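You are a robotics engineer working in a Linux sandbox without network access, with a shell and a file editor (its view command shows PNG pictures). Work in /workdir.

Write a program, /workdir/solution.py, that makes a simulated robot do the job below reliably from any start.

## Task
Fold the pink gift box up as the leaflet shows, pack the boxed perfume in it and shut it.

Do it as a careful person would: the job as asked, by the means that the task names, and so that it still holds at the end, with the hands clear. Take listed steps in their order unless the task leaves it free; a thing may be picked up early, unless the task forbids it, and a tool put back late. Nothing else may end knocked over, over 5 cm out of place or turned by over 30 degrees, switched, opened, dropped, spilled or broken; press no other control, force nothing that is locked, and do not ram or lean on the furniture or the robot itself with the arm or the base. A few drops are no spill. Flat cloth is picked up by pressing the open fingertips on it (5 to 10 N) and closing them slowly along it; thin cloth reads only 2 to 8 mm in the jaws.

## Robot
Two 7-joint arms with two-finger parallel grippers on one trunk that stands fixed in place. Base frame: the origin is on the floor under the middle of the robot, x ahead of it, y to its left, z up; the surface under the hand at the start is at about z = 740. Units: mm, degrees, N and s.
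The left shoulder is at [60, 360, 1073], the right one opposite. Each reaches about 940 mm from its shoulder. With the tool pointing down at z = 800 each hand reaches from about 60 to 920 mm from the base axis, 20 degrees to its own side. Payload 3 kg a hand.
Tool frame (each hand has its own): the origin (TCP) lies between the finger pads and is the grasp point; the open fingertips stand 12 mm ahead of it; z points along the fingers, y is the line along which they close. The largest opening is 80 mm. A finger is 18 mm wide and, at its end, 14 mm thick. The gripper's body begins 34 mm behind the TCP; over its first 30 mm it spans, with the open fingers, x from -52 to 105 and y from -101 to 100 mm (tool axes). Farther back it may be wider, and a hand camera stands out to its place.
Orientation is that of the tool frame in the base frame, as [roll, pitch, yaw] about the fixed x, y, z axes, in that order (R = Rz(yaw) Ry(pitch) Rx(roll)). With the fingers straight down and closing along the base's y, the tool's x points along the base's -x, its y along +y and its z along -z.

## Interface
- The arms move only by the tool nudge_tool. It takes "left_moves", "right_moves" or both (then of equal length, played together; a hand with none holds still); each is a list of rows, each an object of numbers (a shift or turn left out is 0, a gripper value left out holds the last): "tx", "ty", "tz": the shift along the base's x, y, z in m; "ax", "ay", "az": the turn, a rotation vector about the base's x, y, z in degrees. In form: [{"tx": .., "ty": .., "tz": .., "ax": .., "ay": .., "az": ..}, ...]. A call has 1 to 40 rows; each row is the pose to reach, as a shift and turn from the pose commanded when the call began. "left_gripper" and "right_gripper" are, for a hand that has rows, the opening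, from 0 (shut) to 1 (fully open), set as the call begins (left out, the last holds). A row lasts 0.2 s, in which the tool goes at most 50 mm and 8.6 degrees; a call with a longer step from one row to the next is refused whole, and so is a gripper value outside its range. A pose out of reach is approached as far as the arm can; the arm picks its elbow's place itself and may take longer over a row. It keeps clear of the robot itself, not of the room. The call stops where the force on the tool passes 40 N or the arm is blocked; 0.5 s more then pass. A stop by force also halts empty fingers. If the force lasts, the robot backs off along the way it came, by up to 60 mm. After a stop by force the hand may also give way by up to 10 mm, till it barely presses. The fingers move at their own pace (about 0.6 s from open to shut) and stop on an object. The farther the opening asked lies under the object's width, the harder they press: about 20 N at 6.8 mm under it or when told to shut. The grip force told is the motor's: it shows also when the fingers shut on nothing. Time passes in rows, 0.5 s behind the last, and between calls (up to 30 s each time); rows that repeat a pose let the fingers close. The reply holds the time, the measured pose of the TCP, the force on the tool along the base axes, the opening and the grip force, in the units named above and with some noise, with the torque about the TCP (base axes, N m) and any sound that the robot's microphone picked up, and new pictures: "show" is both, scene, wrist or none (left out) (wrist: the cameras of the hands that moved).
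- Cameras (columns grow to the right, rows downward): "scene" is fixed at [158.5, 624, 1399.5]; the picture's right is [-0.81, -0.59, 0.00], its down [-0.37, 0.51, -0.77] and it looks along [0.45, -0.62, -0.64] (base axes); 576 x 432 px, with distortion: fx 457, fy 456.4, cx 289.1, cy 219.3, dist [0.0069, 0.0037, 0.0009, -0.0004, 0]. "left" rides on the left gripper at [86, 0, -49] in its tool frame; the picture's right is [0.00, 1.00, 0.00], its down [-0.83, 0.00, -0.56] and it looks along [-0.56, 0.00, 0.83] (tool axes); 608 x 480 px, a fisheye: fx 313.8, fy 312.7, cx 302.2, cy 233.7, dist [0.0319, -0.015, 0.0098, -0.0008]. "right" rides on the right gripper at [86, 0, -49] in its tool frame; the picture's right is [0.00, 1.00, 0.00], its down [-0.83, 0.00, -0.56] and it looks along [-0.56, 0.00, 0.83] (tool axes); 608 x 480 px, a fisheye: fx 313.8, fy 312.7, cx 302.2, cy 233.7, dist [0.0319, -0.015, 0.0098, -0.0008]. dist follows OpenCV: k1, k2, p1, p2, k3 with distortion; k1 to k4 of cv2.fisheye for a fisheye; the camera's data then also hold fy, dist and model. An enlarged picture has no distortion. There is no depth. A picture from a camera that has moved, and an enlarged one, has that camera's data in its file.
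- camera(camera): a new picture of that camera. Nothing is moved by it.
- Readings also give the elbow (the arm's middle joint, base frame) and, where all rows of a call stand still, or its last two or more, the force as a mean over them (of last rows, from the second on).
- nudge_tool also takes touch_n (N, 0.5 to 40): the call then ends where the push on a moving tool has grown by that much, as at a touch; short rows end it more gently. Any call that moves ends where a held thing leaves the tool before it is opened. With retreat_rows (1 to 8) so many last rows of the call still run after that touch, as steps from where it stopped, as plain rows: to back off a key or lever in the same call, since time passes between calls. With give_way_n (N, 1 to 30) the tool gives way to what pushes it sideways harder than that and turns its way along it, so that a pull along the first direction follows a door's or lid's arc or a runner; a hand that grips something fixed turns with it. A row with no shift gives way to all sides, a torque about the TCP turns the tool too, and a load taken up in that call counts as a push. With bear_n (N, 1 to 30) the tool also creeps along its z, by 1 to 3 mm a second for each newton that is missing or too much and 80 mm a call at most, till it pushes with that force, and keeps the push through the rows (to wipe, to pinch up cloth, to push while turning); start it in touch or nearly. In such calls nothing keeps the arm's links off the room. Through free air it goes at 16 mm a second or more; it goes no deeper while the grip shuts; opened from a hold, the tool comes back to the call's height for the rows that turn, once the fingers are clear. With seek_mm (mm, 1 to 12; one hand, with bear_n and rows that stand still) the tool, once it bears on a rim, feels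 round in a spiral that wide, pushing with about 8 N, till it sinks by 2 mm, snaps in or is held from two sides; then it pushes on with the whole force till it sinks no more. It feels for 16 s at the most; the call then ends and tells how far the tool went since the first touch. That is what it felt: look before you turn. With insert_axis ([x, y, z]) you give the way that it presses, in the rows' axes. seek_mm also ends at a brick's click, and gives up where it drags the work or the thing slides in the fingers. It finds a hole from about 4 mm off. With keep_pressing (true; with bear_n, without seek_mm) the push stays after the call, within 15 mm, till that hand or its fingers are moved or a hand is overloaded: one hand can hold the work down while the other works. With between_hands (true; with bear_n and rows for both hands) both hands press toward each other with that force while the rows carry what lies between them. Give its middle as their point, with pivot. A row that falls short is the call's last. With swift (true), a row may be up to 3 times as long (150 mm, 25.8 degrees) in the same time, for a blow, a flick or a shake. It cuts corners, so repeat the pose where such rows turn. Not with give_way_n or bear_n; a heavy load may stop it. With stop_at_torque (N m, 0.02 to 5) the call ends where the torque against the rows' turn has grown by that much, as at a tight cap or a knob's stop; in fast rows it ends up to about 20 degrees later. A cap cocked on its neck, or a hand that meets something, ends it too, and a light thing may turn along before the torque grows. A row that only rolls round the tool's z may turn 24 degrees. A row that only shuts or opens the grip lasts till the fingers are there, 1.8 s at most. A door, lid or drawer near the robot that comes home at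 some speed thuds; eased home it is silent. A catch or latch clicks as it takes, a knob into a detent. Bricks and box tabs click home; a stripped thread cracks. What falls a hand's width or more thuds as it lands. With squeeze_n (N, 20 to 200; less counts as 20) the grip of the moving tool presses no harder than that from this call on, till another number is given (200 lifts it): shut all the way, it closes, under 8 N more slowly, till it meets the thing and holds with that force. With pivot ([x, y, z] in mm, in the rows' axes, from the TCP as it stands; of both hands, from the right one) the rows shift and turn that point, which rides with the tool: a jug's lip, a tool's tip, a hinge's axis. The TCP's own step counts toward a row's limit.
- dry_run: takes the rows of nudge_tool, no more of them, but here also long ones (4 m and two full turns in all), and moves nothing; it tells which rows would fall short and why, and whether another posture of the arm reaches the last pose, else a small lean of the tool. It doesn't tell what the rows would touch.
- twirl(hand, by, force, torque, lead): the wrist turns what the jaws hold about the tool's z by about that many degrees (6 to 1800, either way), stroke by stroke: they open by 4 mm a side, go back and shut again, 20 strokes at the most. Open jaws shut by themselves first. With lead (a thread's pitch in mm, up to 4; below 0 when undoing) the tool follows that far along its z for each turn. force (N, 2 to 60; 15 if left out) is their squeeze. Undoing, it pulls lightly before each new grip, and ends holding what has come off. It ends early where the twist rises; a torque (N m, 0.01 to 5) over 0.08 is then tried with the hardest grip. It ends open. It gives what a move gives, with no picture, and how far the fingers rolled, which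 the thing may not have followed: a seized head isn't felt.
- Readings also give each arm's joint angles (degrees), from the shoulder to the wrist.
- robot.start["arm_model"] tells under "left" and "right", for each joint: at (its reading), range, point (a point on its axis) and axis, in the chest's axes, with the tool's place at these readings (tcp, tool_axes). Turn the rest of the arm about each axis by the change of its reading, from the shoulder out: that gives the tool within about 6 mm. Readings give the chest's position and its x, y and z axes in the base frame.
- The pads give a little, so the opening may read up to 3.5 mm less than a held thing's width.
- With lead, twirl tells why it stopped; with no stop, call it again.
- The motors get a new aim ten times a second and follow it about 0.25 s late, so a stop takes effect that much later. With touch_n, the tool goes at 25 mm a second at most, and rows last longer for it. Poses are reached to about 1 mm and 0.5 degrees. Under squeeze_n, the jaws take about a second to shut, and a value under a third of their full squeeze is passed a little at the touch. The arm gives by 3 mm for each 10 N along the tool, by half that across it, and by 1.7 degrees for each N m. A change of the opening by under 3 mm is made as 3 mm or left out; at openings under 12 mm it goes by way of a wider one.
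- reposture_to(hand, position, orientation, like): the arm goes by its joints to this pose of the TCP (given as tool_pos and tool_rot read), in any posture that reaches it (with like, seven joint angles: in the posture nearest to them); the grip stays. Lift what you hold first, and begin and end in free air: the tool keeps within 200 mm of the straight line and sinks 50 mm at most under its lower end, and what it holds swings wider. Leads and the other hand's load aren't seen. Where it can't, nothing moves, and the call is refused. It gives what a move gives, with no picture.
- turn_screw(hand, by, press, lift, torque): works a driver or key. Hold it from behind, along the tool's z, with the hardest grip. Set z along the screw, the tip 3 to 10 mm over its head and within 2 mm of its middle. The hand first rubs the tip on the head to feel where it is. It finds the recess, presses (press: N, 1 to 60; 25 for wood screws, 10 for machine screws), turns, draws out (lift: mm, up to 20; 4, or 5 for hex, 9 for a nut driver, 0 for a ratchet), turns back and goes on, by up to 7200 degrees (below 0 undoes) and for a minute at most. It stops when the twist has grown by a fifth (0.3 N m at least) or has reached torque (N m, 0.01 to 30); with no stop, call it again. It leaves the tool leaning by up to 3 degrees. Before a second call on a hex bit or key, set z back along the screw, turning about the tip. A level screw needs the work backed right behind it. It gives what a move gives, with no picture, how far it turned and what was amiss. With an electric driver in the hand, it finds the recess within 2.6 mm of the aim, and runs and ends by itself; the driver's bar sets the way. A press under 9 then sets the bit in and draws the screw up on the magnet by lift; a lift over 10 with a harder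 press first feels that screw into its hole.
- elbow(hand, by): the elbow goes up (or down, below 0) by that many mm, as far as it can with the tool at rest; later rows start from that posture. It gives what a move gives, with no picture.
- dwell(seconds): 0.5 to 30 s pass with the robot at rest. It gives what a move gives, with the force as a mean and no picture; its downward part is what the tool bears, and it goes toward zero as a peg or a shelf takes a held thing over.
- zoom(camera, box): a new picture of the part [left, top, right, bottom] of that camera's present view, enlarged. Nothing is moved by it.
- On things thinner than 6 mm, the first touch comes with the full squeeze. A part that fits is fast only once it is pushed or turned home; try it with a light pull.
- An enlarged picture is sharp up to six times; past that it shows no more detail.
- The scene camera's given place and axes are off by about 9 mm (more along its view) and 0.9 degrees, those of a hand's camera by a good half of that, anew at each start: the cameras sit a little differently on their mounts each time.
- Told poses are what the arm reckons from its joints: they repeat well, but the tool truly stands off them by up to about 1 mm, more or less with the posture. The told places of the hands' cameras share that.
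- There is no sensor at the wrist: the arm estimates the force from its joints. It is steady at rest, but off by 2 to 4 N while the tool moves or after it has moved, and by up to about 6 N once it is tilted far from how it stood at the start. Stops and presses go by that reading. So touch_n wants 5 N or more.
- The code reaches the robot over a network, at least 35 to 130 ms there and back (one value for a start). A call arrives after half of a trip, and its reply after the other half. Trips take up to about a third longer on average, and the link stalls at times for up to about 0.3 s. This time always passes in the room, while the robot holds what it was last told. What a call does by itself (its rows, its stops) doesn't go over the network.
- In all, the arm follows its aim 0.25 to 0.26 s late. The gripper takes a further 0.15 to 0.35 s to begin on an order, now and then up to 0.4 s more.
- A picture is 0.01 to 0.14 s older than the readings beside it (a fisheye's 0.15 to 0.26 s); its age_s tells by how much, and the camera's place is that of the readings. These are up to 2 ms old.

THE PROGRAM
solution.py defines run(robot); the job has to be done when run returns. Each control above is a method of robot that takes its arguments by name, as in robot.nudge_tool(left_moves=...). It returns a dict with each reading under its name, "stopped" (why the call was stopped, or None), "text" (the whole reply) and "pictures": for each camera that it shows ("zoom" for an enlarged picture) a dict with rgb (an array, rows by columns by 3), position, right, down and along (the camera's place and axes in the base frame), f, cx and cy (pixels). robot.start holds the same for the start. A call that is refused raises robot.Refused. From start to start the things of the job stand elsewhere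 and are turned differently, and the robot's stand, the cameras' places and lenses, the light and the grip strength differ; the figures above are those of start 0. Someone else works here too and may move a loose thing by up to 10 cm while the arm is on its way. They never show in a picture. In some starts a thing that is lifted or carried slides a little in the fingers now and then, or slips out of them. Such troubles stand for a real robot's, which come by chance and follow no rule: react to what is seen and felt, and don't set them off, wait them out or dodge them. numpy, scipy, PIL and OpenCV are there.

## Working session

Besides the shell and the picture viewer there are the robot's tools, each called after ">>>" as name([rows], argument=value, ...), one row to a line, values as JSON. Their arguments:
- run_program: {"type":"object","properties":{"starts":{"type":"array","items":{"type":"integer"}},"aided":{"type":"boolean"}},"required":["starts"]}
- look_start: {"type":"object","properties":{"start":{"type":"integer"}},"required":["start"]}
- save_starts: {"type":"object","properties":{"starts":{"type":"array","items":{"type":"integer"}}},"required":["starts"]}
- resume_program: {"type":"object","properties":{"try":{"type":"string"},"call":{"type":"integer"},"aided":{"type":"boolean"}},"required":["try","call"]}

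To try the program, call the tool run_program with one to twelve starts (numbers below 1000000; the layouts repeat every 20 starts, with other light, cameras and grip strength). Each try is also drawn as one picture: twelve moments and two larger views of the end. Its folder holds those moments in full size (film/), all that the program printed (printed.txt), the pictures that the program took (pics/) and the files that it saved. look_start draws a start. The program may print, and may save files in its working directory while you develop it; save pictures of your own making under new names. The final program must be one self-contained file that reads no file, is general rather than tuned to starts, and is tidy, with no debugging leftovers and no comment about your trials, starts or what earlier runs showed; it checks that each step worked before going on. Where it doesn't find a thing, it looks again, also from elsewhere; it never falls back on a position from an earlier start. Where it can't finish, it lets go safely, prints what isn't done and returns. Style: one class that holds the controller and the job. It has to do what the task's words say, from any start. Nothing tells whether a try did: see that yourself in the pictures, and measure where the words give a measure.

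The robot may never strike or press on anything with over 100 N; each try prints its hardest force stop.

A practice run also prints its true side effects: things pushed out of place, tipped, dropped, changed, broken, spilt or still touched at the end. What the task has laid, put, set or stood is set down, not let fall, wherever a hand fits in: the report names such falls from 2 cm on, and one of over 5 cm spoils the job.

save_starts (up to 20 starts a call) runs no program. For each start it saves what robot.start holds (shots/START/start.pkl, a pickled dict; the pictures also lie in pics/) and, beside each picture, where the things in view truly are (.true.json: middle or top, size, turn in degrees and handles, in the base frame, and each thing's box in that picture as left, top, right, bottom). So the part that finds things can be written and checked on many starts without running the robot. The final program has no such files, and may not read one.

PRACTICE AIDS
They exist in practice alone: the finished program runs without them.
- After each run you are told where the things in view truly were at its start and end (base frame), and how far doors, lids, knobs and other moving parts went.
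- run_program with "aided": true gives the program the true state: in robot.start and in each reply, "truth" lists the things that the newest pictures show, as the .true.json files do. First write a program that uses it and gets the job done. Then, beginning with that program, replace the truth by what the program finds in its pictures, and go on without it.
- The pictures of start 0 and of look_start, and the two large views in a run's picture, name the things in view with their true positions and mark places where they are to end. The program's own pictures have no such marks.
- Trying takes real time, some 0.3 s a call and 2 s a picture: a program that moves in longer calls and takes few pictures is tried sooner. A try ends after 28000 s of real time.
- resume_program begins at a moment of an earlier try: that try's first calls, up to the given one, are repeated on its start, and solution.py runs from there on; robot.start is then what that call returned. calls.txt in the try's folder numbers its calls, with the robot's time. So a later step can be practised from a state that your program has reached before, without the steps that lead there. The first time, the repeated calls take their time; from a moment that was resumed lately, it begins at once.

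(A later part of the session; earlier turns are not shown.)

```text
truly, at the start (base frame, mm): pink gift box middle [446.0, 101.0, 741.0], turned -72.0 degrees; boxed perfume middle [531.0, -172.0, 756.0], turned 156.0 degrees; pink gift box inside top [449.0, 103.0, 743.0], turned -72.0 degrees; pink gift box left lid wing middle [572.0, 246.0, 741.0], turned to 0.0 degrees (shut 90.0, open 0.0); pink gift box left back ear middle [489.0, 230.0, 741.0], turned to 0.0 degrees (shut 90.0, open 0.0); pink gift box lid middle [602.0, 153.0, 741.0], turned to -0.0 degrees (shut 90.0, open 0.0); pink gift box back wall middle [525.0, 127.0, 741.0], turned to -0.0 degrees (shut 90.0, open 0.0); pink gift box tuck flap middle [676.0, 177.0, 741.0], turned to -0.0 degrees (shut 90.0, open 0.0); pink gift box left outer wall middle [409.0, 213.0, 741.0], turned to -0.0 degrees (shut 90.0, open 0.0); pink gift box right inner wall middle [502.0, -71.0, 741.0], turned to 0.0 degrees (shut 90.0, open 0.0); gift box leaflet middle [836.0, 229.0, 873.0], turned -87.0 degrees; pink gift box left wall top middle [399.0, 244.0, 741.0], turned to 0.0 degrees (shut 90.0, open 0.0); pink gift box right lid wing middle [633.0, 60.0, 741.0], turned to 0.0 degrees (shut 90.0, open 0.0); pink gift box left inner wall middle [389.0, 274.0, 741.0], turned to 0.0 degrees (shut 90.0, open 0.0); pink gift box right wall top middle [493.0, -41.0, 741.0], turned to 0.0 degrees (shut 90.0, open 0.0); pink gift box right back ear middle [557.0, 24.0, 741.0], turned to 0.0 degrees (shut 90.0, open 0.0)
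truly, at the end (base frame, mm): pink gift box right wall top middle [500.0, -14.0, 800.0], turned to 88.0 degrees (shut 90.0, open 0.0); pink gift box left wall top middle [502.0, 156.0, 800.0], turned to 88.5 degrees (shut 90.0, open 0.0); pink gift box right outer wall middle [500.0, -17.0, 771.0], turned to 89.5 degrees (shut 90.0, open 0.0); pink gift box right lid wing middle [501.0, -4.0, 776.0], turned to 94.8 degrees (shut 90.0, open 0.0); pink gift box right inner wall middle [500.0, -10.0, 771.0], turned to 91.3 degrees (shut 90.0, open 0.0); pink gift box left outer wall middle [502.0, 160.0, 771.0], turned to 89.5 degrees (shut 90.0, open 0.0); pink gift box left inner wall middle [502.0, 153.0, 771.0], turned to 90.8 degrees (shut 90.0, open 0.0); pink gift box left lid wing middle [503.0, 147.0, 776.0], turned to 93.7 degrees (shut 90.0, open 0.0); pink gift box lid middle [501.0, 71.0, 797.0], turned to 91.5 degrees (shut 90.0, open 0.0); pink gift box front wall middle [447.0, 72.0, 770.0], turned to 89.4 degrees (shut 90.0, open 0.0); pink gift box tuck flap middle [450.0, 72.0, 769.0], turned to 88.1 degrees (shut 90.0, open 0.0); pink gift box back wall middle [554.0, 70.0, 771.0], turned to 91.0 degrees (shut 90.0, open 0.0); gift box leaflet middle [836.0, 229.0, 873.0], turned -87.0 degrees; blue lead middle [669.0, -446.0, 742.0]
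truly, parts that move: pink gift box left lid wing turns from 90 (shut) to 0 (open) degrees: 0 at the start, 0 to 161.3 on the way, 93.7 at the end; pink gift box left back ear turns from 90 (shut) to 0 (open) degrees: 0 at the start, -18.2 to 141.4 on the way, 89.5 at the end; pink gift box lid turns from 90 (shut) to 0 (open) degrees: -0 at the start, -92.5 to 91.5 on the way, 91.5 at the end; pink gift box back wall turns from 90 (shut) to 0 (open) degrees: -0 at the start, -0.5 to 144.4 on the way, 91 at the end; pink gift box tuck flap turns from 90 (shut) to 0 (open) degrees: -0 at the start, -6.1 to 126.8 on the way, 88.1 at the end; pink gift box left outer wall turns from 90 (shut) to 0 (open) degrees: -0 at the start, -0 to 90.4 on the way, 89.5 at the end; pink gift box right inner wall turns from 90 (shut) to 0 (open) degrees: 0 at the start, 0 to 118 on the way, 91.3 at the end; pink gift box left wall top turns from 90 (shut) to 0 (open) degrees: 0 at the start, -0.2 to 99 on the way, 88.5 at the end
The perfume is packed and the box is shut.

start 109: the program ran to its end; ended at 653 s after 358 calls; force stops 0; side effects: none; picture: runs/047_start109/film.png
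truly, at the start (base frame, mm): pink gift box middle [587.0, 192.0, 741.0], turned -88.0 degrees; boxed perfume middle [520.0, -167.0, 756.0], turned 61.0 degrees; pink gift box inside top [591.0, 192.0, 743.0], turned -88.0 degrees; pink gift box left front ear middle [501.0, 297.0, 741.0], turned to -0.0 degrees (shut 90.0, open 0.0); pink gift box front wall middle [505.0, 189.0, 741.0], turned to 0.0 degrees (shut 90.0, open 0.0); pink gift box left outer wall middle [582.0, 309.0, 741.0], turned to -0.0 degrees (shut 90.0, open 0.0); pink gift box left wall top middle [581.0, 342.0, 741.0], turned to 0.0 degrees (shut 90.0, open 0.0); pink gift box left inner wall middle [579.0, 374.0, 741.0], turned to 0.0 degrees (shut 90.0, open 0.0); pink gift box left back ear middle [664.0, 304.0, 741.0], turned to 0.0 degrees (shut 90.0, open 0.0); pink gift box back wall middle [670.0, 196.0, 741.0], turned to -0.0 degrees (shut 90.0, open 0.0); pink gift box right front ear middle [510.0, 80.0, 741.0], turned to -0.0 degrees (shut 90.0, open 0.0); pink gift box right outer wall middle [592.0, 75.0, 741.0], turned to -0.0 degrees (shut 90.0, open 0.0); pink gift box left lid wing middle [748.0, 297.0, 741.0], turned to 0.0 degrees (shut 90.0, open 0.0); pink gift box right wall top middle [594.0, 42.0, 741.0], turned to 0.0 degrees (shut 90.0, open 0.0); pink gift box right back ear middle [673.0, 87.0, 741.0], turned to 0.0 degrees (shut 90.0, open 0.0); pink gift box lid middle [752.0, 199.0, 741.0], turned to -0.0 degrees (shut 90.0, open 0.0)
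truly, at the end (base frame, mm): pink gift box right wall top middle [490.0, -19.0, 800.0], turned to 87.5 degrees (shut 90.0, open 0.0); pink gift box left wall top middle [503.0, 151.0, 799.0], turned to 94.8 degrees (shut 90.0, open 0.0); pink gift box right outer wall middle [490.0, -22.0, 771.0], turned to 89.5 degrees (shut 90.0, open 0.0); pink gift box right lid wing middle [491.0, -11.0, 776.0], turned to 91.1 degrees (shut 90.0, open 0.0); pink gift box right inner wall middle [490.0, -15.0, 771.0], turned to 91.8 degrees (shut 90.0, open 0.0); pink gift box left outer wall middle [503.0, 154.0, 771.0], turned to 89.6 degrees (shut 90.0, open 0.0); pink gift box left inner wall middle [502.0, 147.0, 770.0], turned to 85.0 degrees (shut 90.0, open 0.0); pink gift box left lid wing middle [503.0, 141.0, 776.0], turned to 94.6 degrees (shut 90.0, open 0.0); pink gift box lid middle [497.0, 66.0, 797.0], turned to 91.5 degrees (shut 90.0, open 0.0); pink gift box front wall middle [442.0, 70.0, 770.0], turned to 89.4 degrees (shut 90.0, open 0.0); pink gift box tuck flap middle [445.0, 70.0, 769.0], turned to 88.0 degrees (shut 90.0, open 0.0); pink gift box back wall middle [550.0, 62.0, 771.0], turned to 91.0 degrees (shut 90.0, open 0.0)
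truly, parts that move: pink gift box left front ear turns from 90 (shut) to 0 (open) degrees: -0 at the start, -17.1 to 147.7 on the way, 89.5 at the end; pink gift box front wall turns from 90 (shut) to 0 (open) degrees: 0 at the start, 0 to 144.3 on the way, 89.4 at the end; pink gift box left outer wall turns from 90 (shut) to 0 (open) degrees: -0 at the start, -0 to 90.4 on the way, 89.6 at the end; pink gift box left wall top turns from 90 (shut) to 0 (open) degrees: 0 at the start, -0.2 to 98.8 on the way, 94.8 at the end; pink gift box left inner wall turns from 90 (shut) to 0 (open) degrees: 0 at the start, 0 to 108 on the way, 85 at the end; pink gift box left back ear turns from 90 (shut) to 0 (open) degrees: 0 at the start, -19.6 to 142.8 on the way, 89.5 at the end; pink gift box back wall turns from 90 (shut) to 0 (open) degrees: -0 at the start, -0.5 to 145 on the way, 91 at the end; pink gift box right front ear turns from 90 (shut) to 0 (open) degrees: -0 at the start, -17.1 to 146.7 on the way, 89.5 at the end
The perfume is packed and the box is shut.
```

```bash
cd /workdir && cp solution.py old/final_047.py && ls runs/047_start100 runs/047_start100/film && tail -3 runs/047_start103/calls.txt | cut -c1-250; grep -l -i thud runs/047_*/calls.txt; grep -h -i "40 N\|43 N" runs/047_*/calls.txt | cut -c1-260; cat > tools/ends.py <<'E'
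import sys,glob,cv2,numpy as np
rows=[]
for d in sorted(glob.glob(f'/workdir/runs/{sys.argv[1]}_start*')):
    F=sorted(glob.glob(d+'/pics/*.png'));ims=[cv2.resize(cv2.imread(F[i]),(266,210),interpolation=cv2.INTER_AREA) for i in(-5,-2,-1)]
    cv2.putText(ims[0],d.split('start')[1],(4,22),0,.8,(255,255,255),2);rows.append(np.hstack(ims))
if len(rows)%2: rows.append(rows[0]*0)
cv2.imwrite('/workdir/view/ends.png',np.vstack([np.hstack(rows[i:i+2]) for i in range(0,len(rows),2)]))
E
python tools/ends.py 047
```

```text
runs/047_start100:
calls.txt
film
film.png
pics
printed.txt
solution.py

runs/047_start100/film:
00_0s.png
01_29s.png
02_62s.png
03_87s.png
04_116s.png
05_148s.png
06_205s.png
07_254s.png
08_318s.png
09_393s.png
10_520s.png
11_623s.png
373 640.1 s camera
374 640.2 s camera
375 646.1 s nudge_tool
```

View /workdir/view/ends.png

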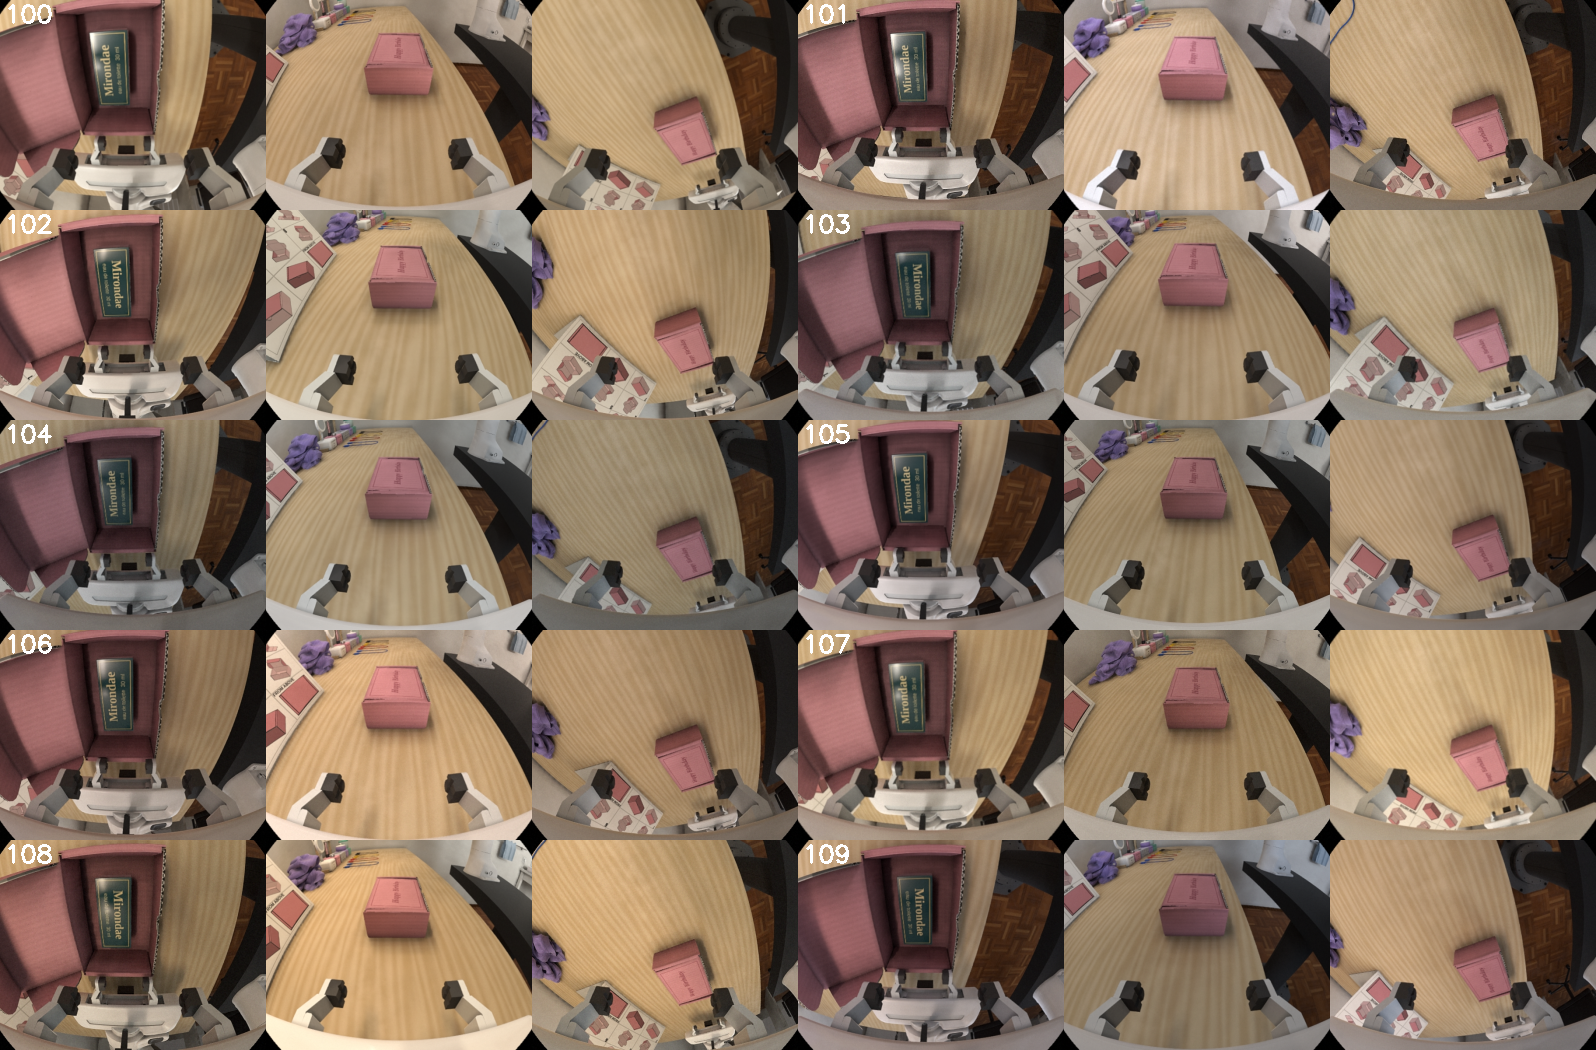

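>>> run_program(starts=[110,111,112,113,114,115,116,117,118,119], aided=false)

```text
start 110: the program ran to its end; ended at 673 s after 364 calls; force stops 0; side effects: none; picture: runs/048_start110/film.png
truly, at the start (base frame, mm): pink gift box middle [517.0, 152.0, 741.0], turned -44.0 degrees; boxed perfume middle [482.0, -271.0, 756.0], turned -145.0 degrees; pink gift box inside top [519.0, 155.0, 743.0], turned -44.0 degrees; pink gift box left back ear middle [494.0, 286.0, 741.0], turned to 0.0 degrees (shut 90.0, open 0.0); pink gift box left lid wing middle [559.0, 339.0, 741.0], turned to 0.0 degrees (shut 90.0, open 0.0); pink gift box left outer wall middle [432.0, 233.0, 741.0], turned to -0.0 degrees (shut 90.0, open 0.0); pink gift box left wall top middle [408.0, 255.0, 741.0], turned to 0.0 degrees (shut 90.0, open 0.0); pink gift box left inner wall middle [385.0, 277.0, 741.0], turned to 0.0 degrees (shut 90.0, open 0.0); pink gift box back wall middle [574.0, 212.0, 741.0], turned to -0.0 degrees (shut 90.0, open 0.0); pink gift box lid middle [630.0, 271.0, 741.0], turned to -0.0 degrees (shut 90.0, open 0.0); pink gift box tuck flap middle [683.0, 327.0, 741.0], turned to -0.0 degrees (shut 90.0, open 0.0); pink gift box left front ear middle [382.0, 167.0, 741.0], turned to -0.0 degrees (shut 90.0, open 0.0); pink gift box right lid wing middle [702.0, 204.0, 741.0], turned to 0.0 degrees (shut 90.0, open 0.0); pink gift box front wall middle [460.0, 92.0, 741.0], turned to 0.0 degrees (shut 90.0, open 0.0); pink gift box right back ear middle [652.0, 136.0, 741.0], turned to 0.0 degrees (shut 90.0, open 0.0); pink gift box right outer wall middle [602.0, 71.0, 741.0], turned to -0.0 degrees (shut 90.0, open 0.0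)
truly, at the end (base frame, mm): pink gift box right wall top middle [486.0, -13.0, 800.0], turned to 88.3 degrees (shut 90.0, open 0.0); pink gift box left wall top middle [491.0, 157.0, 799.0], turned to 94.5 degrees (shut 90.0, open 0.0); pink gift box right outer wall middle [486.0, -16.0, 771.0], turned to 89.5 degrees (shut 90.0, open 0.0); pink gift box right lid wing middle [487.0, -4.0, 776.0], turned to 92.0 degrees (shut 90.0, open 0.0); pink gift box right inner wall middle [486.0, -9.0, 771.0], turned to 91.0 degrees (shut 90.0, open 0.0); pink gift box left outer wall middle [492.0, 161.0, 771.0], turned to 89.5 degrees (shut 90.0, open 0.0); pink gift box left inner wall middle [491.0, 154.0, 770.0], turned to 84.8 degrees (shut 90.0, open 0.0); pink gift box left lid wing middle [492.0, 148.0, 776.0], turned to 94.0 degrees (shut 90.0, open 0.0); pink gift box lid middle [489.0, 72.0, 797.0], turned to 91.5 degrees (shut 90.0, open 0.0); pink gift box front wall middle [434.0, 74.0, 770.0], turned to 89.5 degrees (shut 90.0, open 0.0); pink gift box tuck flap middle [437.0, 74.0, 770.0], turned to 88.0 degrees (shut 90.0, open 0.0); pink gift box back wall middle [542.0, 70.0, 771.0], turned to 90.9 degrees (shut 90.0, open 0.0); gift box leaflet middle [898.0, 160.0, 873.0], turned -94.0 degrees
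truly, parts that move: pink gift box left back ear turns from 90 (shut) to 0 (open) degrees: 0 at the start, -17.6 to 144.8 on the way, 89.5 at the end; pink gift box left lid wing turns from 90 (shut) to 0 (open) degrees: 0 at the start, -0.2 to 161.3 on the way, 94 at the end; pink gift box left outer wall turns from 90 (shut) to 0 (open) degrees: -0 at the start, -0 to 90.4 on the way, 89.5 at the end; pink gift box left wall top turns from 90 (shut) to 0 (open) degrees: 0 at the start, -0.2 to 99.3 on the way, 94.5 at the end; pink gift box left inner wall turns from 90 (shut) to 0 (open) degrees: 0 at the start, 0 to 108.4 on the way, 84.8 at the end; pink gift box back wall turns from 90 (shut) to 0 (open) degrees: -0 at the start, -0.5 to 144.2 on the way, 90.9 at the end; pink gift box lid turns from 90 (shut) to 0 (open) degrees: -0 at the start, -91.4 to 91.5 on the way, 91.5 at the end; pink gift box tuck flap turns from 90 (shut) to 0 (open) degrees: -0 at the start, -6.2 to 126.3 on the way, 88 at the end
The perfume is packed and the box is shut.

start 111: the program ran to its end; ended at 622 s after 356 calls; force stops 1, the hardest at 40 N; side effects: none; picture: runs/048_start111/film.png
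truly, at the start (base frame, mm): pink gift box middle [493.0, 186.0, 741.0], turned -82.0 degrees; boxed perfume middle [564.0, -163.0, 756.0], turned -72.0 degrees; pink gift box inside top [497.0, 187.0, 743.0], turned -82.0 degrees; pink gift box left inner wall middle [469.0, 366.0, 741.0], turned to 0.0 degrees (shut 90.0, open 0.0); pink gift box left wall top middle [473.0, 335.0, 741.0], turned to 0.0 degrees (shut 90.0, open 0.0); pink gift box left outer wall middle [478.0, 303.0, 741.0], turned to -0.0 degrees (shut 90.0, open 0.0); pink gift box left front ear middle [398.0, 283.0, 741.0], turned to -0.0 degrees (shut 90.0, open 0.0); pink gift box left back ear middle [560.0, 305.0, 741.0], turned to 0.0 degrees (shut 90.0, open 0.0); pink gift box right inner wall middle [517.0, 6.0, 741.0], turned to 0.0 degrees (shut 90.0, open 0.0); pink gift box left lid wing middle [644.0, 305.0, 741.0], turned to 0.0 degrees (shut 90.0, open 0.0); pink gift box front wall middle [411.0, 175.0, 741.0], turned to 0.0 degrees (shut 90.0, open 0.0); pink gift box back wall middle [576.0, 197.0, 741.0], turned to -0.0 degrees (shut 90.0, open 0.0); pink gift box right wall top middle [513.0, 38.0, 741.0], turned to 0.0 degrees (shut 90.0, open 0.0); pink gift box right outer wall middle [509.0, 70.0, 741.0], turned to -0.0 degrees (shut 90.0, open 0.0); pink gift box right back ear middle [588.0, 89.0, 741.0], turned to 0.0 degrees (shut 90.0, open 0.0); pink gift box lid middle [656.0, 208.0, 741.0], turned to -0.0 degrees (shut 90.0, open 0.0)
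truly, at the end (base frame, mm): pink gift box right wall top middle [497.0, -21.0, 800.0], turned to 88.1 degrees (shut 90.0, open 0.0); pink gift box left wall top middle [507.0, 149.0, 799.0], turned to 94.9 degrees (shut 90.0, open 0.0); pink gift box right outer wall middle [496.0, -25.0, 771.0], turned to 89.5 degrees (shut 90.0, open 0.0); pink gift box right lid wing middle [498.0, -12.0, 776.0], turned to 94.7 degrees (shut 90.0, open 0.0); pink gift box right inner wall middle [497.0, -18.0, 771.0], turned to 91.2 degrees (shut 90.0, open 0.0); pink gift box left outer wall middle [507.0, 152.0, 771.0], turned to 89.5 degrees (shut 90.0, open 0.0); pink gift box left inner wall middle [507.0, 145.0, 770.0], turned to 84.3 degrees (shut 90.0, open 0.0); pink gift box left lid wing middle [507.0, 139.0, 776.0], turned to 94.9 degrees (shut 90.0, open 0.0); pink gift box lid middle [502.0, 64.0, 797.0], turned to 91.5 degrees (shut 90.0, open 0.0); pink gift box front wall middle [447.0, 67.0, 770.0], turned to 89.4 degrees (shut 90.0, open 0.0); pink gift box tuck flap middle [450.0, 67.0, 769.0], turned to 88.0 degrees (shut 90.0, open 0.0); pink gift box back wall middle [555.0, 60.0, 771.0], turned to 91.0 degrees (shut 90.0, open 0.0); gift box leaflet middle [895.0, 285.0, 873.0], turned -76.0 degrees
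truly, parts that move: pink gift box left inner wall turns from 90 (shut) to 0 (open) degrees: 0 at the start, 0 to 107.8 on the way, 84.3 at the end; pink gift box left wall top turns from 90 (shut) to 0 (open) degrees: 0 at the start, -0.2 to 99.1 on the way, 94.9 at the end; pink gift box left outer wall turns from 90 (shut) to 0 (open) degrees: -0 at the start, -0.1 to 90.4 on the way, 89.5 at the end; pink gift box left front ear turns from 90 (shut) to 0 (open) degrees: -0 at the start, -14.8 to 147.2 on the way, 89.5 at the end; pink gift box left back ear turns from 90 (shut) to 0 (open) degrees: 0 at the start, -19.9 to 140.9 on the way, 89.5 at the end; pink gift box right inner wall turns from 90 (shut) to 0 (open) degrees: 0 at the start, 0 to 114.5 on the way, 91.2 at the end; pink gift box left lid wing turns from 90 (shut) to 0 (open) degrees: 0 at the start, 0 to 163.1 on the way, 94.9 at the end; pink gift box front wall turns from 90 (shut) to 0 (open) degrees: 0 at the start, 0 to 143.5 on the way, 89.4 at the end
The perfume is packed and the box is shut.

start 112: the program ran to its end; ended at 652 s after 371 calls; force stops 0; side effects: none; picture: runs/048_start112/film.png
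truly, at the start (base frame, mm): pink gift box middle [472.0, 172.0, 741.0], turned -41.0 degrees; boxed perfume middle [552.0, -180.0, 756.0], turned 123.0 degrees; pink gift box inside top [474.0, 175.0, 743.0], turned -41.0 degrees; pink gift box lid middle [579.0, 296.0, 741.0], turned to -0.0 degrees (shut 90.0, open 0.0); pink gift box tuck flap middle [630.0, 355.0, 741.0], turned to -0.0 degrees (shut 90.0, open 0.0); pink gift box back wall middle [526.0, 235.0, 741.0], turned to -0.0 degrees (shut 90.0, open 0.0); pink gift box left lid wing middle [505.0, 361.0, 741.0], turned to 0.0 degrees (shut 90.0, open 0.0); pink gift box right lid wing middle [654.0, 233.0, 741.0], turned to 0.0 degrees (shut 90.0, open 0.0); pink gift box left back ear middle [443.0, 305.0, 741.0], turned to 0.0 degrees (shut 90.0, open 0.0); pink gift box right back ear middle [607.0, 163.0, 741.0], turned to 0.0 degrees (shut 90.0, open 0.0); pink gift box left outer wall middle [383.0, 249.0, 741.0], turned to -0.0 degrees (shut 90.0, open 0.0); pink gift box right outer wall middle [561.0, 95.0, 741.0], turned to -0.0 degrees (shut 90.0, open 0.0); pink gift box left wall top middle [358.0, 270.0, 741.0], turned to 0.0 degrees (shut 90.0, open 0.0); pink gift box right inner wall middle [609.0, 53.0, 741.0], turned to 0.0 degrees (shut 90.0, open 0.0); pink gift box right wall top middle [585.0, 74.0, 741.0], turned to 0.0 degrees (shut 90.0, open 0.0); pink gift box right front ear middle [501.0, 39.0, 741.0], turned to -0.0 degrees (shut 90.0, open 0.0)
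truly, at the end (base frame, mm): pink gift box middle [500.0, 75.0, 742.0], turned -91.0 degrees; pink gift box right wall top middle [498.0, -10.0, 800.0], turned to 87.9 degrees (shut 90.0, open 0.0); pink gift box left wall top middle [502.0, 160.0, 799.0], turned to 94.8 degrees (shut 90.0, open 0.0); pink gift box right outer wall middle [498.0, -14.0, 771.0], turned to 89.5 degrees (shut 90.0, open 0.0); pink gift box right lid wing middle [499.0, -3.0, 776.0], turned to 88.9 degrees (shut 90.0, open 0.0); pink gift box right inner wall middle [498.0, -7.0, 771.0], turned to 91.4 degrees (shut 90.0, open 0.0); pink gift box left outer wall middle [502.0, 163.0, 771.0], turned to 89.6 degrees (shut 90.0, open 0.0); pink gift box left inner wall middle [502.0, 156.0, 770.0], turned to 84.8 degrees (shut 90.0, open 0.0); pink gift box left lid wing middle [502.0, 150.0, 776.0], turned to 93.9 degrees (shut 90.0, open 0.0); pink gift box lid middle [500.0, 75.0, 797.0], turned to 91.5 degrees (shut 90.0, open 0.0); pink gift box front wall middle [445.0, 76.0, 770.0], turned to 89.4 degrees (shut 90.0, open 0.0); pink gift box tuck flap middle [448.0, 76.0, 769.0], turned to 88.1 degrees (shut 90.0, open 0.0); pink gift box back wall middle [553.0, 74.0, 771.0], turned to 91.0 degrees (shut 90.0, open 0.0); gift box leaflet middle [863.0, 155.0, 873.0], turned -102.0 degrees
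truly, parts that move: pink gift box lid turns from 90 (shut) to 0 (open) degrees: -0 at the start, -92.6 to 91.5 on the way, 91.5 at the end; pink gift box tuck flap turns from 90 (shut) to 0 (open) degrees: -0 at the start, -6.8 to 126.7 on the way, 88.1 at the end; pink gift box back wall turns from 90 (shut) to 0 (open) degrees: -0 at the start, -0.6 to 144.7 on the way, 91 at the end; pink gift box left lid wing turns from 90 (shut) to 0 (open) degrees: 0 at the start, 0 to 165.8 on the way, 93.9 at the end; pink gift box right lid wing turns from 90 (shut) to 0 (open) degrees: 0 at the start, -0.1 to 166.4 on the way, 88.9 at the end; pink gift box left back ear turns from 90 (shut) to 0 (open) degrees: 0 at the start, -18.7 to 142.7 on the way, 89.5 at the end; pink gift box right back ear turns from 90 (shut) to 0 (open) degrees: 0 at the start, -18.7 to 141.3 on the way, 89.5 at the end; pink gift box left outer wall turns from 90 (shut) to 0 (open) degrees: -0 at the start, -0.1 to 90.4 on the way, 89.6 at the end
The perfume is packed and the box is shut.

start 113: the program ran to its end; ended at 667 s after 363 calls; force stops 0; side effects: none; picture: runs/048_start113/film.png
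truly, at the start (base frame, mm): pink gift box middle [387.0, 72.0, 741.0], turned -86.0 degrees; boxed perfume middle [418.0, -208.0, 756.0], turned -101.0 degrees; pink gift box inside top [391.0, 73.0, 743.0], turned -86.0 degrees; pink gift box left lid wing middle [545.0, 181.0, 741.0], turned to 0.0 degrees (shut 90.0, open 0.0); pink gift box left back ear middle [461.0, 186.0, 741.0], turned to 0.0 degrees (shut 90.0, open 0.0); pink gift box left wall top middle [377.0, 222.0, 741.0], turned to 0.0 degrees (shut 90.0, open 0.0); pink gift box left inner wall middle [375.0, 254.0, 741.0], turned to 0.0 degrees (shut 90.0, open 0.0); pink gift box left outer wall middle [379.0, 190.0, 741.0], turned to -0.0 degrees (shut 90.0, open 0.0); pink gift box lid middle [551.0, 83.0, 741.0], turned to -0.0 degrees (shut 90.0, open 0.0); purple pyjama top middle [822.0, -306.0, 784.0], its own corners (two of the hem, then the upper outer ends) [[916.0, -304.0, 743.0], [811.0, -324.0, 742.0], [911.0, -183.0, 752.0], [887.0, -370.0, 741.0]], the middle of its top edge [714.0, -267.0, 744.0], 12% lying open; pink gift box back wall middle [470.0, 78.0, 741.0], turned to -0.0 degrees (shut 90.0, open 0.0); blue plug middle [633.0, -477.0, 745.0], turned -94.0 degrees; pink gift box tuck flap middle [629.0, 88.0, 741.0], turned to -0.0 degrees (shut 90.0, open 0.0); lit mirror middle [757.0, -491.0, 845.0], turned -94.0 degrees; gift box leaflet middle [805.0, 215.0, 873.0], turned -88.0 degrees; pink gift box left front ear middle [298.0, 175.0, 741.0], turned to -0.0 degrees (shut 90.0, open 0.0)
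truly, at the end (base frame, mm): pink gift box right wall top middle [482.0, -11.0, 800.0], turned to 87.4 degrees (shut 90.0, open 0.0); pink gift box left wall top middle [486.0, 160.0, 799.0], turned to 94.9 degrees (shut 90.0, open 0.0); pink gift box right outer wall middle [482.0, -14.0, 771.0], turned to 89.5 degrees (shut 90.0, open 0.0); pink gift box right lid wing middle [483.0, -2.0, 776.0], turned to 90.0 degrees (shut 90.0, open 0.0); pink gift box right inner wall middle [482.0, -7.0, 771.0], turned to 91.9 degrees (shut 90.0, open 0.0); pink gift box left outer wall middle [486.0, 163.0, 771.0], turned to 89.5 degrees (shut 90.0, open 0.0); pink gift box left inner wall middle [486.0, 156.0, 770.0], turned to 84.4 degrees (shut 90.0, open 0.0); pink gift box left lid wing middle [487.0, 150.0, 776.0], turned to 94.6 degrees (shut 90.0, open 0.0); pink gift box lid middle [485.0, 75.0, 797.0], turned to 91.5 degrees (shut 90.0, open 0.0); pink gift box front wall middle [430.0, 76.0, 770.0], turned to 89.4 degrees (shut 90.0, open 0.0); pink gift box tuck flap middle [433.0, 76.0, 769.0], turned to 88.1 degrees (shut 90.0, open 0.0); pink gift box back wall middle [538.0, 73.0, 771.0], turned to 91.0 degrees (shut 90.0, open 0.0); gift box leaflet middle [805.0, 215.0, 873.0], turned -88.0 degrees; purple pyjama top middle [822.0, -306.0, 784.0], its own corners (two of the hem, then the upper outer ends) [[916.0, -304.0, 743.0], [811.0, -324.0, 742.0], [911.0, -183.0, 752.0], [887.0, -370.0, 741.0]], the middle of its top edge [714.0, -267.0, 744.0], 12% lying open; blue lead middle [526.0, -505.0, 742.0]
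truly, parts that move: pink gift box left lid wing turns from 90 (shut) to 0 (open) degrees: 0 at the start, -0.2 to 162.7 on the way, 94.6 at the end; pink gift box left back ear turns from 90 (shut) to 0 (open) degrees: 0 at the start, -18.5 to 143.2 on the way, 89.5 at the end; pink gift box left wall top turns from 90 (shut) to 0 (open) degrees: 0 at the start, -0.2 to 99 on the way, 94.9 at the end; pink gift box left inner wall turns from 90 (shut) to 0 (open) degrees: 0 at the start, 0 to 108.2 on the way, 84.4 at the end; pink gift box left outer wall turns from 90 (shut) to 0 (open) degrees: -0 at the start, -0.1 to 90.4 on the way, 89.5 at the end; pink gift box lid turns from 90 (shut) to 0 (open) degrees: -0 at the start, -92.3 to 91.5 on the way, 91.5 at the end; pink gift box back wall turns from 90 (shut) to 0 (open) degrees: -0 at the start, -0.5 to 144.6 on the way, 91 at the end; pink gift box tuck flap turns from 90 (shut) to 0 (open) degrees: -0 at the start, -6.5 to 126.7 on the way, 88.1 at the end
The perfume is packed and the box is shut.

start 114: the program ran to its end; ended at 650 s after 361 calls; force stops 0; side effects: none; picture: runs/048_start114/film.png
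truly, at the start (base frame, mm): pink gift box middle [426.0, 91.0, 741.0], turned -113.0 degrees; boxed perfume middle [439.0, -244.0, 756.0], turned -170.0 degrees; pink gift box inside top [430.0, 89.0, 743.0], turned -113.0 degrees; pink gift box left inner wall middle [497.0, 258.0, 741.0], turned to 0.0 degrees (shut 90.0, open 0.0); pink gift box right lid wing middle [540.0, -64.0, 741.0], turned to 0.0 degrees (shut 90.0, open 0.0); pink gift box left wall top middle [484.0, 229.0, 741.0], turned to 0.0 degrees (shut 90.0, open 0.0); pink gift box left outer wall middle [472.0, 199.0, 741.0], turned to -0.0 degrees (shut 90.0, open 0.0); pink gift box left back ear middle [543.0, 159.0, 741.0], turned to 0.0 degrees (shut 90.0, open 0.0); pink gift box right back ear middle [459.0, -41.0, 741.0], turned to 0.0 degrees (shut 90.0, open 0.0); pink gift box left front ear middle [393.0, 223.0, 741.0], turned to -0.0 degrees (shut 90.0, open 0.0); pink gift box left lid wing middle [616.0, 117.0, 741.0], turned to 0.0 degrees (shut 90.0, open 0.0); pink gift box right inner wall middle [355.0, -76.0, 741.0], turned to 0.0 degrees (shut 90.0, open 0.0); pink gift box tuck flap middle [649.0, -3.0, 741.0], turned to -0.0 degrees (shut 90.0, open 0.0); blue lead middle [573.0, -522.0, 742.0]; blue plug middle [680.0, -496.0, 745.0], turned -95.0 degrees; pink gift box right wall top middle [368.0, -47.0, 741.0], turned to 0.0 degrees (shut 90.0, open 0.0)
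truly, at the end (base frame, mm): pink gift box right wall top middle [497.0, -12.0, 800.0], turned to 88.0 degrees (shut 90.0, open 0.0); pink gift box left wall top middle [503.0, 158.0, 799.0], turned to 94.9 degrees (shut 90.0, open 0.0); pink gift box right outer wall middle [497.0, -16.0, 771.0], turned to 89.5 degrees (shut 90.0, open 0.0); pink gift box right lid wing middle [498.0, -4.0, 776.0], turned to 90.7 degrees (shut 90.0, open 0.0); pink gift box right inner wall middle [497.0, -9.0, 771.0], turned to 91.3 degrees (shut 90.0, open 0.0); pink gift box left outer wall middle [503.0, 161.0, 771.0], turned to 89.5 degrees (shut 90.0, open 0.0); pink gift box left inner wall middle [503.0, 154.0, 770.0], turned to 84.4 degrees (shut 90.0, open 0.0); pink gift box left lid wing middle [504.0, 148.0, 776.0], turned to 94.5 degrees (shut 90.0, open 0.0); pink gift box lid middle [501.0, 73.0, 797.0], turned to 91.5 degrees (shut 90.0, open 0.0); pink gift box front wall middle [446.0, 75.0, 770.0], turned to 89.6 degrees (shut 90.0, open 0.0); pink gift box back wall middle [553.0, 71.0, 771.0], turned to 90.9 degrees (shut 90.0, open 0.0); gift box leaflet middle [875.0, 177.0, 873.0], turned -109.0 degrees
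truly, parts that move: pink gift box left inner wall turns from 90 (shut) to 0 (open) degrees: 0 at the start, 0 to 100 on the way, 84.4 at the end; pink gift box right lid wing turns from 90 (shut) to 0 (open) degrees: 0 at the start, 0 to 156.1 on the way, 90.7 at the end; pink gift box left wall top turns from 90 (shut) to 0 (open) degrees: 0 at the start, -0.2 to 98.9 on the way, 94.9 at the end; pink gift box left outer wall turns from 90 (shut) to 0 (open) degrees: -0 at the start, -0 to 90.4 on the way, 89.5 at the end; pink gift box left back ear turns from 90 (shut) to 0 (open) degrees: 0 at the start, -16.5 to 141.2 on the way, 89.5 at the end; pink gift box right back ear turns from 90 (shut) to 0 (open) degrees: 0 at the start, -16.5 to 144.1 on the way, 89.5 at the end; pink gift box left front ear turns from 90 (shut) to 0 (open) degrees: -0 at the start, -14.3 to 146.6 on the way, 89.5 at the end; pink gift box left lid wing turns from 90 (shut) to 0 (open) degrees: 0 at the start, 0 to 170.6 on the way, 94.5 at the end
The perfume is packed and the box is shut.

start 115: the program ran to its end; ended at 622 s after 358 calls; force stops 0; side effects: none; picture: runs/048_start115/film.png
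truly, at the start (base frame, mm): pink gift box middle [438.0, 256.0, 741.0], turned -55.0 degrees; boxed perfume middle [534.0, -200.0, 756.0], turned -38.0 degrees; pink gift box inside top [441.0, 259.0, 743.0], turned -55.0 degrees; pink gift box left back ear middle [441.0, 392.0, 741.0], turned to 0.0 degrees (shut 90.0, open 0.0); pink gift box left lid wing middle [515.0, 432.0, 741.0], turned to 0.0 degrees (shut 90.0, open 0.0); pink gift box back wall middle [505.0, 305.0, 741.0], turned to -0.0 degrees (shut 90.0, open 0.0); pink gift box left outer wall middle [369.0, 352.0, 741.0], turned to -0.0 degrees (shut 90.0, open 0.0); pink gift box left wall top middle [351.0, 378.0, 741.0], turned to 0.0 degrees (shut 90.0, open 0.0); pink gift box lid middle [572.0, 352.0, 741.0], turned to -0.0 degrees (shut 90.0, open 0.0); pink gift box left inner wall middle [332.0, 404.0, 741.0], turned to 0.0 degrees (shut 90.0, open 0.0); pink gift box tuck flap middle [635.0, 397.0, 741.0], turned to -0.0 degrees (shut 90.0, open 0.0); pink gift box left front ear middle [308.0, 297.0, 741.0], turned to -0.0 degrees (shut 90.0, open 0.0); pink gift box right lid wing middle [629.0, 272.0, 741.0], turned to 0.0 degrees (shut 90.0, open 0.0); pink gift box front wall middle [370.0, 208.0, 741.0], turned to 0.0 degrees (shut 90.0, open 0.0); pink gift box right back ear middle [567.0, 215.0, 741.0], turned to 0.0 degrees (shut 90.0, open 0.0); pink gift box right outer wall middle [506.0, 161.0, 741.0], turned to -0.0 degrees (shut 90.0, open 0.0)
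truly, at the end (base frame, mm): pink gift box right wall top middle [490.0, -16.0, 800.0], turned to 87.5 degrees (shut 90.0, open 0.0); pink gift box left wall top middle [497.0, 154.0, 799.0], turned to 94.3 degrees (shut 90.0, open 0.0); pink gift box right outer wall middle [490.0, -19.0, 771.0], turned to 89.5 degrees (shut 90.0, open 0.0); pink gift box right lid wing middle [491.0, -8.0, 776.0], turned to 90.1 degrees (shut 90.0, open 0.0); pink gift box right inner wall middle [490.0, -12.0, 771.0], turned to 91.8 degrees (shut 90.0, open 0.0); pink gift box left outer wall middle [498.0, 157.0, 771.0], turned to 89.5 degrees (shut 90.0, open 0.0); pink gift box left inner wall middle [497.0, 150.0, 771.0], turned to 85.0 degrees (shut 90.0, open 0.0); pink gift box left lid wing middle [498.0, 144.0, 776.0], turned to 95.6 degrees (shut 90.0, open 0.0); pink gift box lid middle [494.0, 69.0, 797.0], turned to 91.5 degrees (shut 90.0, open 0.0); pink gift box front wall middle [439.0, 72.0, 770.0], turned to 89.5 degrees (shut 90.0, open 0.0); pink gift box tuck flap middle [442.0, 71.0, 769.0], turned to 88.0 degrees (shut 90.0, open 0.0); pink gift box back wall middle [547.0, 67.0, 771.0], turned to 91.0 degrees (shut 90.0, open 0.0); gift box leaflet middle [875.0, 231.0, 873.0], turned -82.0 degrees
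truly, parts that move: pink gift box left back ear turns from 90 (shut) to 0 (open) degrees: 0 at the start, -16.5 to 142.1 on the way, 89.5 at the end; pink gift box left lid wing turns from 90 (shut) to 0 (open) degrees: 0 at the start, 0 to 164 on the way, 95.6 at the end; pink gift box back wall turns from 90 (shut) to 0 (open) degrees: -0 at the start, -0.6 to 143.7 on the way, 91 at the end; pink gift box left outer wall turns from 90 (shut) to 0 (open) degrees: -0 at the start, -0 to 90.4 on the way, 89.5 at the end; pink gift box left wall top turns from 90 (shut) to 0 (open) degrees: 0 at the start, -0.2 to 99.1 on the way, 94.3 at the end; pink gift box lid turns from 90 (shut) to 0 (open) degrees: -0 at the start, -90.6 to 91.5 on the way, 91.5 at the end; pink gift box left inner wall turns from 90 (shut) to 0 (open) degrees: 0 at the start, 0 to 107.7 on the way, 85 at the end; pink gift box tuck flap turns from 90 (shut) to 0 (open) degrees: -0 at the start, -6 to 125.7 on the way, 88 at the end
The perfume is packed and the box is shut.

start 116: the program ran to its end; ended at 739 s after 425 calls; force stops 1, the hardest at 40 N; side effects: none; picture: runs/048_start116/film.png
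truly, at the start (base frame, mm): pink gift box middle [496.0, 251.0, 741.0], turned -138.0 degrees; boxed perfume middle [490.0, -116.0, 756.0], turned 56.0 degrees; pink gift box inside top [499.0, 248.0, 743.0], turned -138.0 degrees; pink gift box tuck flap middle [659.0, 72.0, 741.0], turned to -0.0 degrees (shut 90.0, open 0.0); pink gift box left front ear middle [521.0, 385.0, 741.0], turned to -0.0 degrees (shut 90.0, open 0.0); pink gift box right lid wing middle [535.0, 63.0, 741.0], turned to 0.0 degrees (shut 90.0, open 0.0); pink gift box lid middle [607.0, 129.0, 741.0], turned to -0.0 degrees (shut 90.0, open 0.0); pink gift box front wall middle [440.0, 312.0, 741.0], turned to 0.0 degrees (shut 90.0, open 0.0); pink gift box left outer wall middle [583.0, 330.0, 741.0], turned to -0.0 degrees (shut 90.0, open 0.0); pink gift box left wall top middle [607.0, 352.0, 741.0], turned to 0.0 degrees (shut 90.0, open 0.0); pink gift box left lid wing middle [680.0, 195.0, 741.0], turned to 0.0 degrees (shut 90.0, open 0.0); pink gift box left inner wall middle [630.0, 373.0, 741.0], turned to 0.0 degrees (shut 90.0, open 0.0); pink gift box right front ear middle [361.0, 238.0, 741.0], turned to -0.0 degrees (shut 90.0, open 0.0); pink gift box right back ear middle [471.0, 118.0, 741.0], turned to 0.0 degrees (shut 90.0, open 0.0); pink gift box back wall middle [552.0, 190.0, 741.0], turned to -0.0 degrees (shut 90.0, open 0.0); pink gift box left back ear middle [631.0, 264.0, 741.0], turned to 0.0 degrees (shut 90.0, open 0.0)
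truly, at the end (base frame, mm): pink gift box right wall top middle [413.0, -20.0, 800.0], turned to 88.5 degrees (shut 90.0, open 0.0); pink gift box left wall top middle [417.0, 150.0, 800.0], turned to 88.6 degrees (shut 90.0, open 0.0); pink gift box right outer wall middle [413.0, -24.0, 771.0], turned to 89.5 degrees (shut 90.0, open 0.0); pink gift box right lid wing middle [414.0, -10.0, 776.0], turned to 95.6 degrees (shut 90.0, open 0.0); pink gift box right inner wall middle [413.0, -17.0, 771.0], turned to 90.8 degrees (shut 90.0, open 0.0); pink gift box left outer wall middle [417.0, 153.0, 771.0], turned to 89.5 degrees (shut 90.0, open 0.0); pink gift box left inner wall middle [417.0, 146.0, 771.0], turned to 90.7 degrees (shut 90.0, open 0.0); pink gift box left lid wing middle [418.0, 140.0, 776.0], turned to 94.2 degrees (shut 90.0, open 0.0); pink gift box lid middle [416.0, 65.0, 797.0], turned to 91.5 degrees (shut 90.0, open 0.0); pink gift box front wall middle [361.0, 66.0, 770.0], turned to 89.4 degrees (shut 90.0, open 0.0); pink gift box back wall middle [468.0, 63.0, 771.0], turned to 91.0 degrees (shut 90.0, open 0.0); blue lead middle [661.0, -382.0, 742.0]; gift box leaflet middle [851.0, 266.0, 873.0], turned -87.0 degrees
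truly, parts that move: pink gift box tuck flap turns from 90 (shut) to 0 (open) degrees: -0 at the start, -5.6 to 126.9 on the way, 88.1 at the end; pink gift box left front ear turns from 90 (shut) to 0 (open) degrees: -0 at the start, -16.5 to 145.6 on the way, 89.5 at the end; pink gift box right lid wing turns from 90 (shut) to 0 (open) degrees: 0 at the start, -0.1 to 165.3 on the way, 95.6 at the end; pink gift box lid turns from 90 (shut) to 0 (open) degrees: -0 at the start, -92.3 to 91.5 on the way, 91.5 at the end; pink gift box front wall turns from 90 (shut) to 0 (open) degrees: 0 at the start, 0 to 144 on the way, 89.4 at the end; pink gift box left outer wall turns from 90 (shut) to 0 (open) degrees: -0 at the start, -0 to 90.4 on the way, 89.5 at the end; pink gift box left wall top turns from 90 (shut) to 0 (open) degrees: 0 at the start, -0.2 to 99 on the way, 88.6 at the end; pink gift box left lid wing turns from 90 (shut) to 0 (open) degrees: 0 at the start, -0.2 to 162.8 on the way, 94.2 at the end
Broken off: the box has slipped
The perfume is packed and the box is shut.

start 117: the program ran to its end; ended at 765 s after 445 calls; force stops 1, the hardest at 46 N; side effects: none; picture: runs/048_start117/film.png
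truly, at the start (base frame, mm): pink gift box middle [597.0, 159.0, 741.0], turned -85.0 degrees; boxed perfume middle [672.0, -133.0, 756.0], turned 69.0 degrees; pink gift box inside top [601.0, 159.0, 743.0], turned -85.0 degrees; pink gift box left wall top middle [585.0, 308.0, 741.0], turned to 0.0 degrees (shut 90.0, open 0.0); pink gift box left outer wall middle [587.0, 276.0, 741.0], turned to -0.0 degrees (shut 90.0, open 0.0); pink gift box left front ear middle [507.0, 260.0, 741.0], turned to -0.0 degrees (shut 90.0, open 0.0); pink gift box left inner wall middle [582.0, 340.0, 741.0], turned to 0.0 degrees (shut 90.0, open 0.0); pink gift box left back ear middle [669.0, 274.0, 741.0], turned to 0.0 degrees (shut 90.0, open 0.0); pink gift box front wall middle [515.0, 152.0, 741.0], turned to 0.0 degrees (shut 90.0, open 0.0); pink gift box back wall middle [680.0, 166.0, 741.0], turned to -0.0 degrees (shut 90.0, open 0.0); pink gift box left lid wing middle [753.0, 270.0, 741.0], turned to 0.0 degrees (shut 90.0, open 0.0); pink gift box lid middle [761.0, 172.0, 741.0], turned to -0.0 degrees (shut 90.0, open 0.0); pink gift box right front ear middle [524.0, 44.0, 741.0], turned to -0.0 degrees (shut 90.0, open 0.0); pink gift box right outer wall middle [607.0, 42.0, 741.0], turned to -0.0 degrees (shut 90.0, open 0.0); pink gift box right back ear middle [687.0, 57.0, 741.0], turned to 0.0 degrees (shut 90.0, open 0.0); pink gift box right inner wall middle [612.0, -22.0, 741.0], turned to 0.0 degrees (shut 90.0, open 0.0)
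truly, at the end (base frame, mm): pink gift box right wall top middle [566.0, -10.0, 800.0], turned to 87.9 degrees (shut 90.0, open 0.0); pink gift box left wall top middle [553.0, 159.0, 799.0], turned to 94.5 degrees (shut 90.0, open 0.0); pink gift box right outer wall middle [567.0, -14.0, 771.0], turned to 89.5 degrees (shut 90.0, open 0.0); pink gift box right lid wing middle [566.0, -2.0, 776.0], turned to 90.0 degrees (shut 90.0, open 0.0); pink gift box right inner wall middle [566.0, -7.0, 771.0], turned to 91.3 degrees (shut 90.0, open 0.0); pink gift box left outer wall middle [553.0, 163.0, 771.0], turned to 89.5 degrees (shut 90.0, open 0.0); pink gift box left inner wall middle [554.0, 156.0, 770.0], turned to 84.7 degrees (shut 90.0, open 0.0); pink gift box left lid wing middle [555.0, 149.0, 776.0], turned to 95.1 degrees (shut 90.0, open 0.0); pink gift box lid middle [560.0, 75.0, 797.0], turned to 91.4 degrees (shut 90.0, open 0.0); pink gift box front wall middle [506.0, 70.0, 770.0], turned to 89.4 degrees (shut 90.0, open 0.0); pink gift box tuck flap middle [509.0, 71.0, 769.0], turned to 88.1 degrees (shut 90.0, open 0.0); pink gift box back wall middle [613.0, 79.0, 771.0], turned to 91.1 degrees (shut 90.0, open 0.0); blue lead middle [792.0, -417.0, 742.0]
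truly, parts that move: pink gift box left wall top turns from 90 (shut) to 0 (open) degrees: 0 at the start, -0.2 to 99.4 on the way, 94.5 at the end; pink gift box left outer wall turns from 90 (shut) to 0 (open) degrees: -0 at the start, -0.1 to 90.4 on the way, 89.5 at the end; pink gift box left front ear turns from 90 (shut) to 0 (open) degrees: -0 at the start, -16.9 to 147.1 on the way, 89.5 at the end; pink gift box left inner wall turns from 90 (shut) to 0 (open) degrees: 0 at the start, 0 to 108.8 on the way, 84.7 at the end; pink gift box left back ear turns from 90 (shut) to 0 (open) degrees: 0 at the start, -14.5 to 145.6 on the way, 89.5 at the end; pink gift box front wall turns from 90 (shut) to 0 (open) degrees: 0 at the start, 0 to 144.2 on the way, 89.4 at the end; pink gift box back wall turns from 90 (shut) to 0 (open) degrees: -0 at the start, -0.7 to 143.1 on the way, 91.1 at the end; pink gift box left lid wing turns from 90 (shut) to 0 (open) degrees: 0 at the start, -0.1 to 164.4 on the way, 95.1 at the end
Broken off: stopped in row 8 (right hand): the force on the tool passed its limit at 46 N (the readings are from after the stop); the commanded pose is now the measured one
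The perfume is packed and the box is shut.

start 118: the program ran to its end; ended at 657 s after 375 calls; force stops 1, the hardest at 40 N; side effects: none; picture: runs/048_start118/film.png
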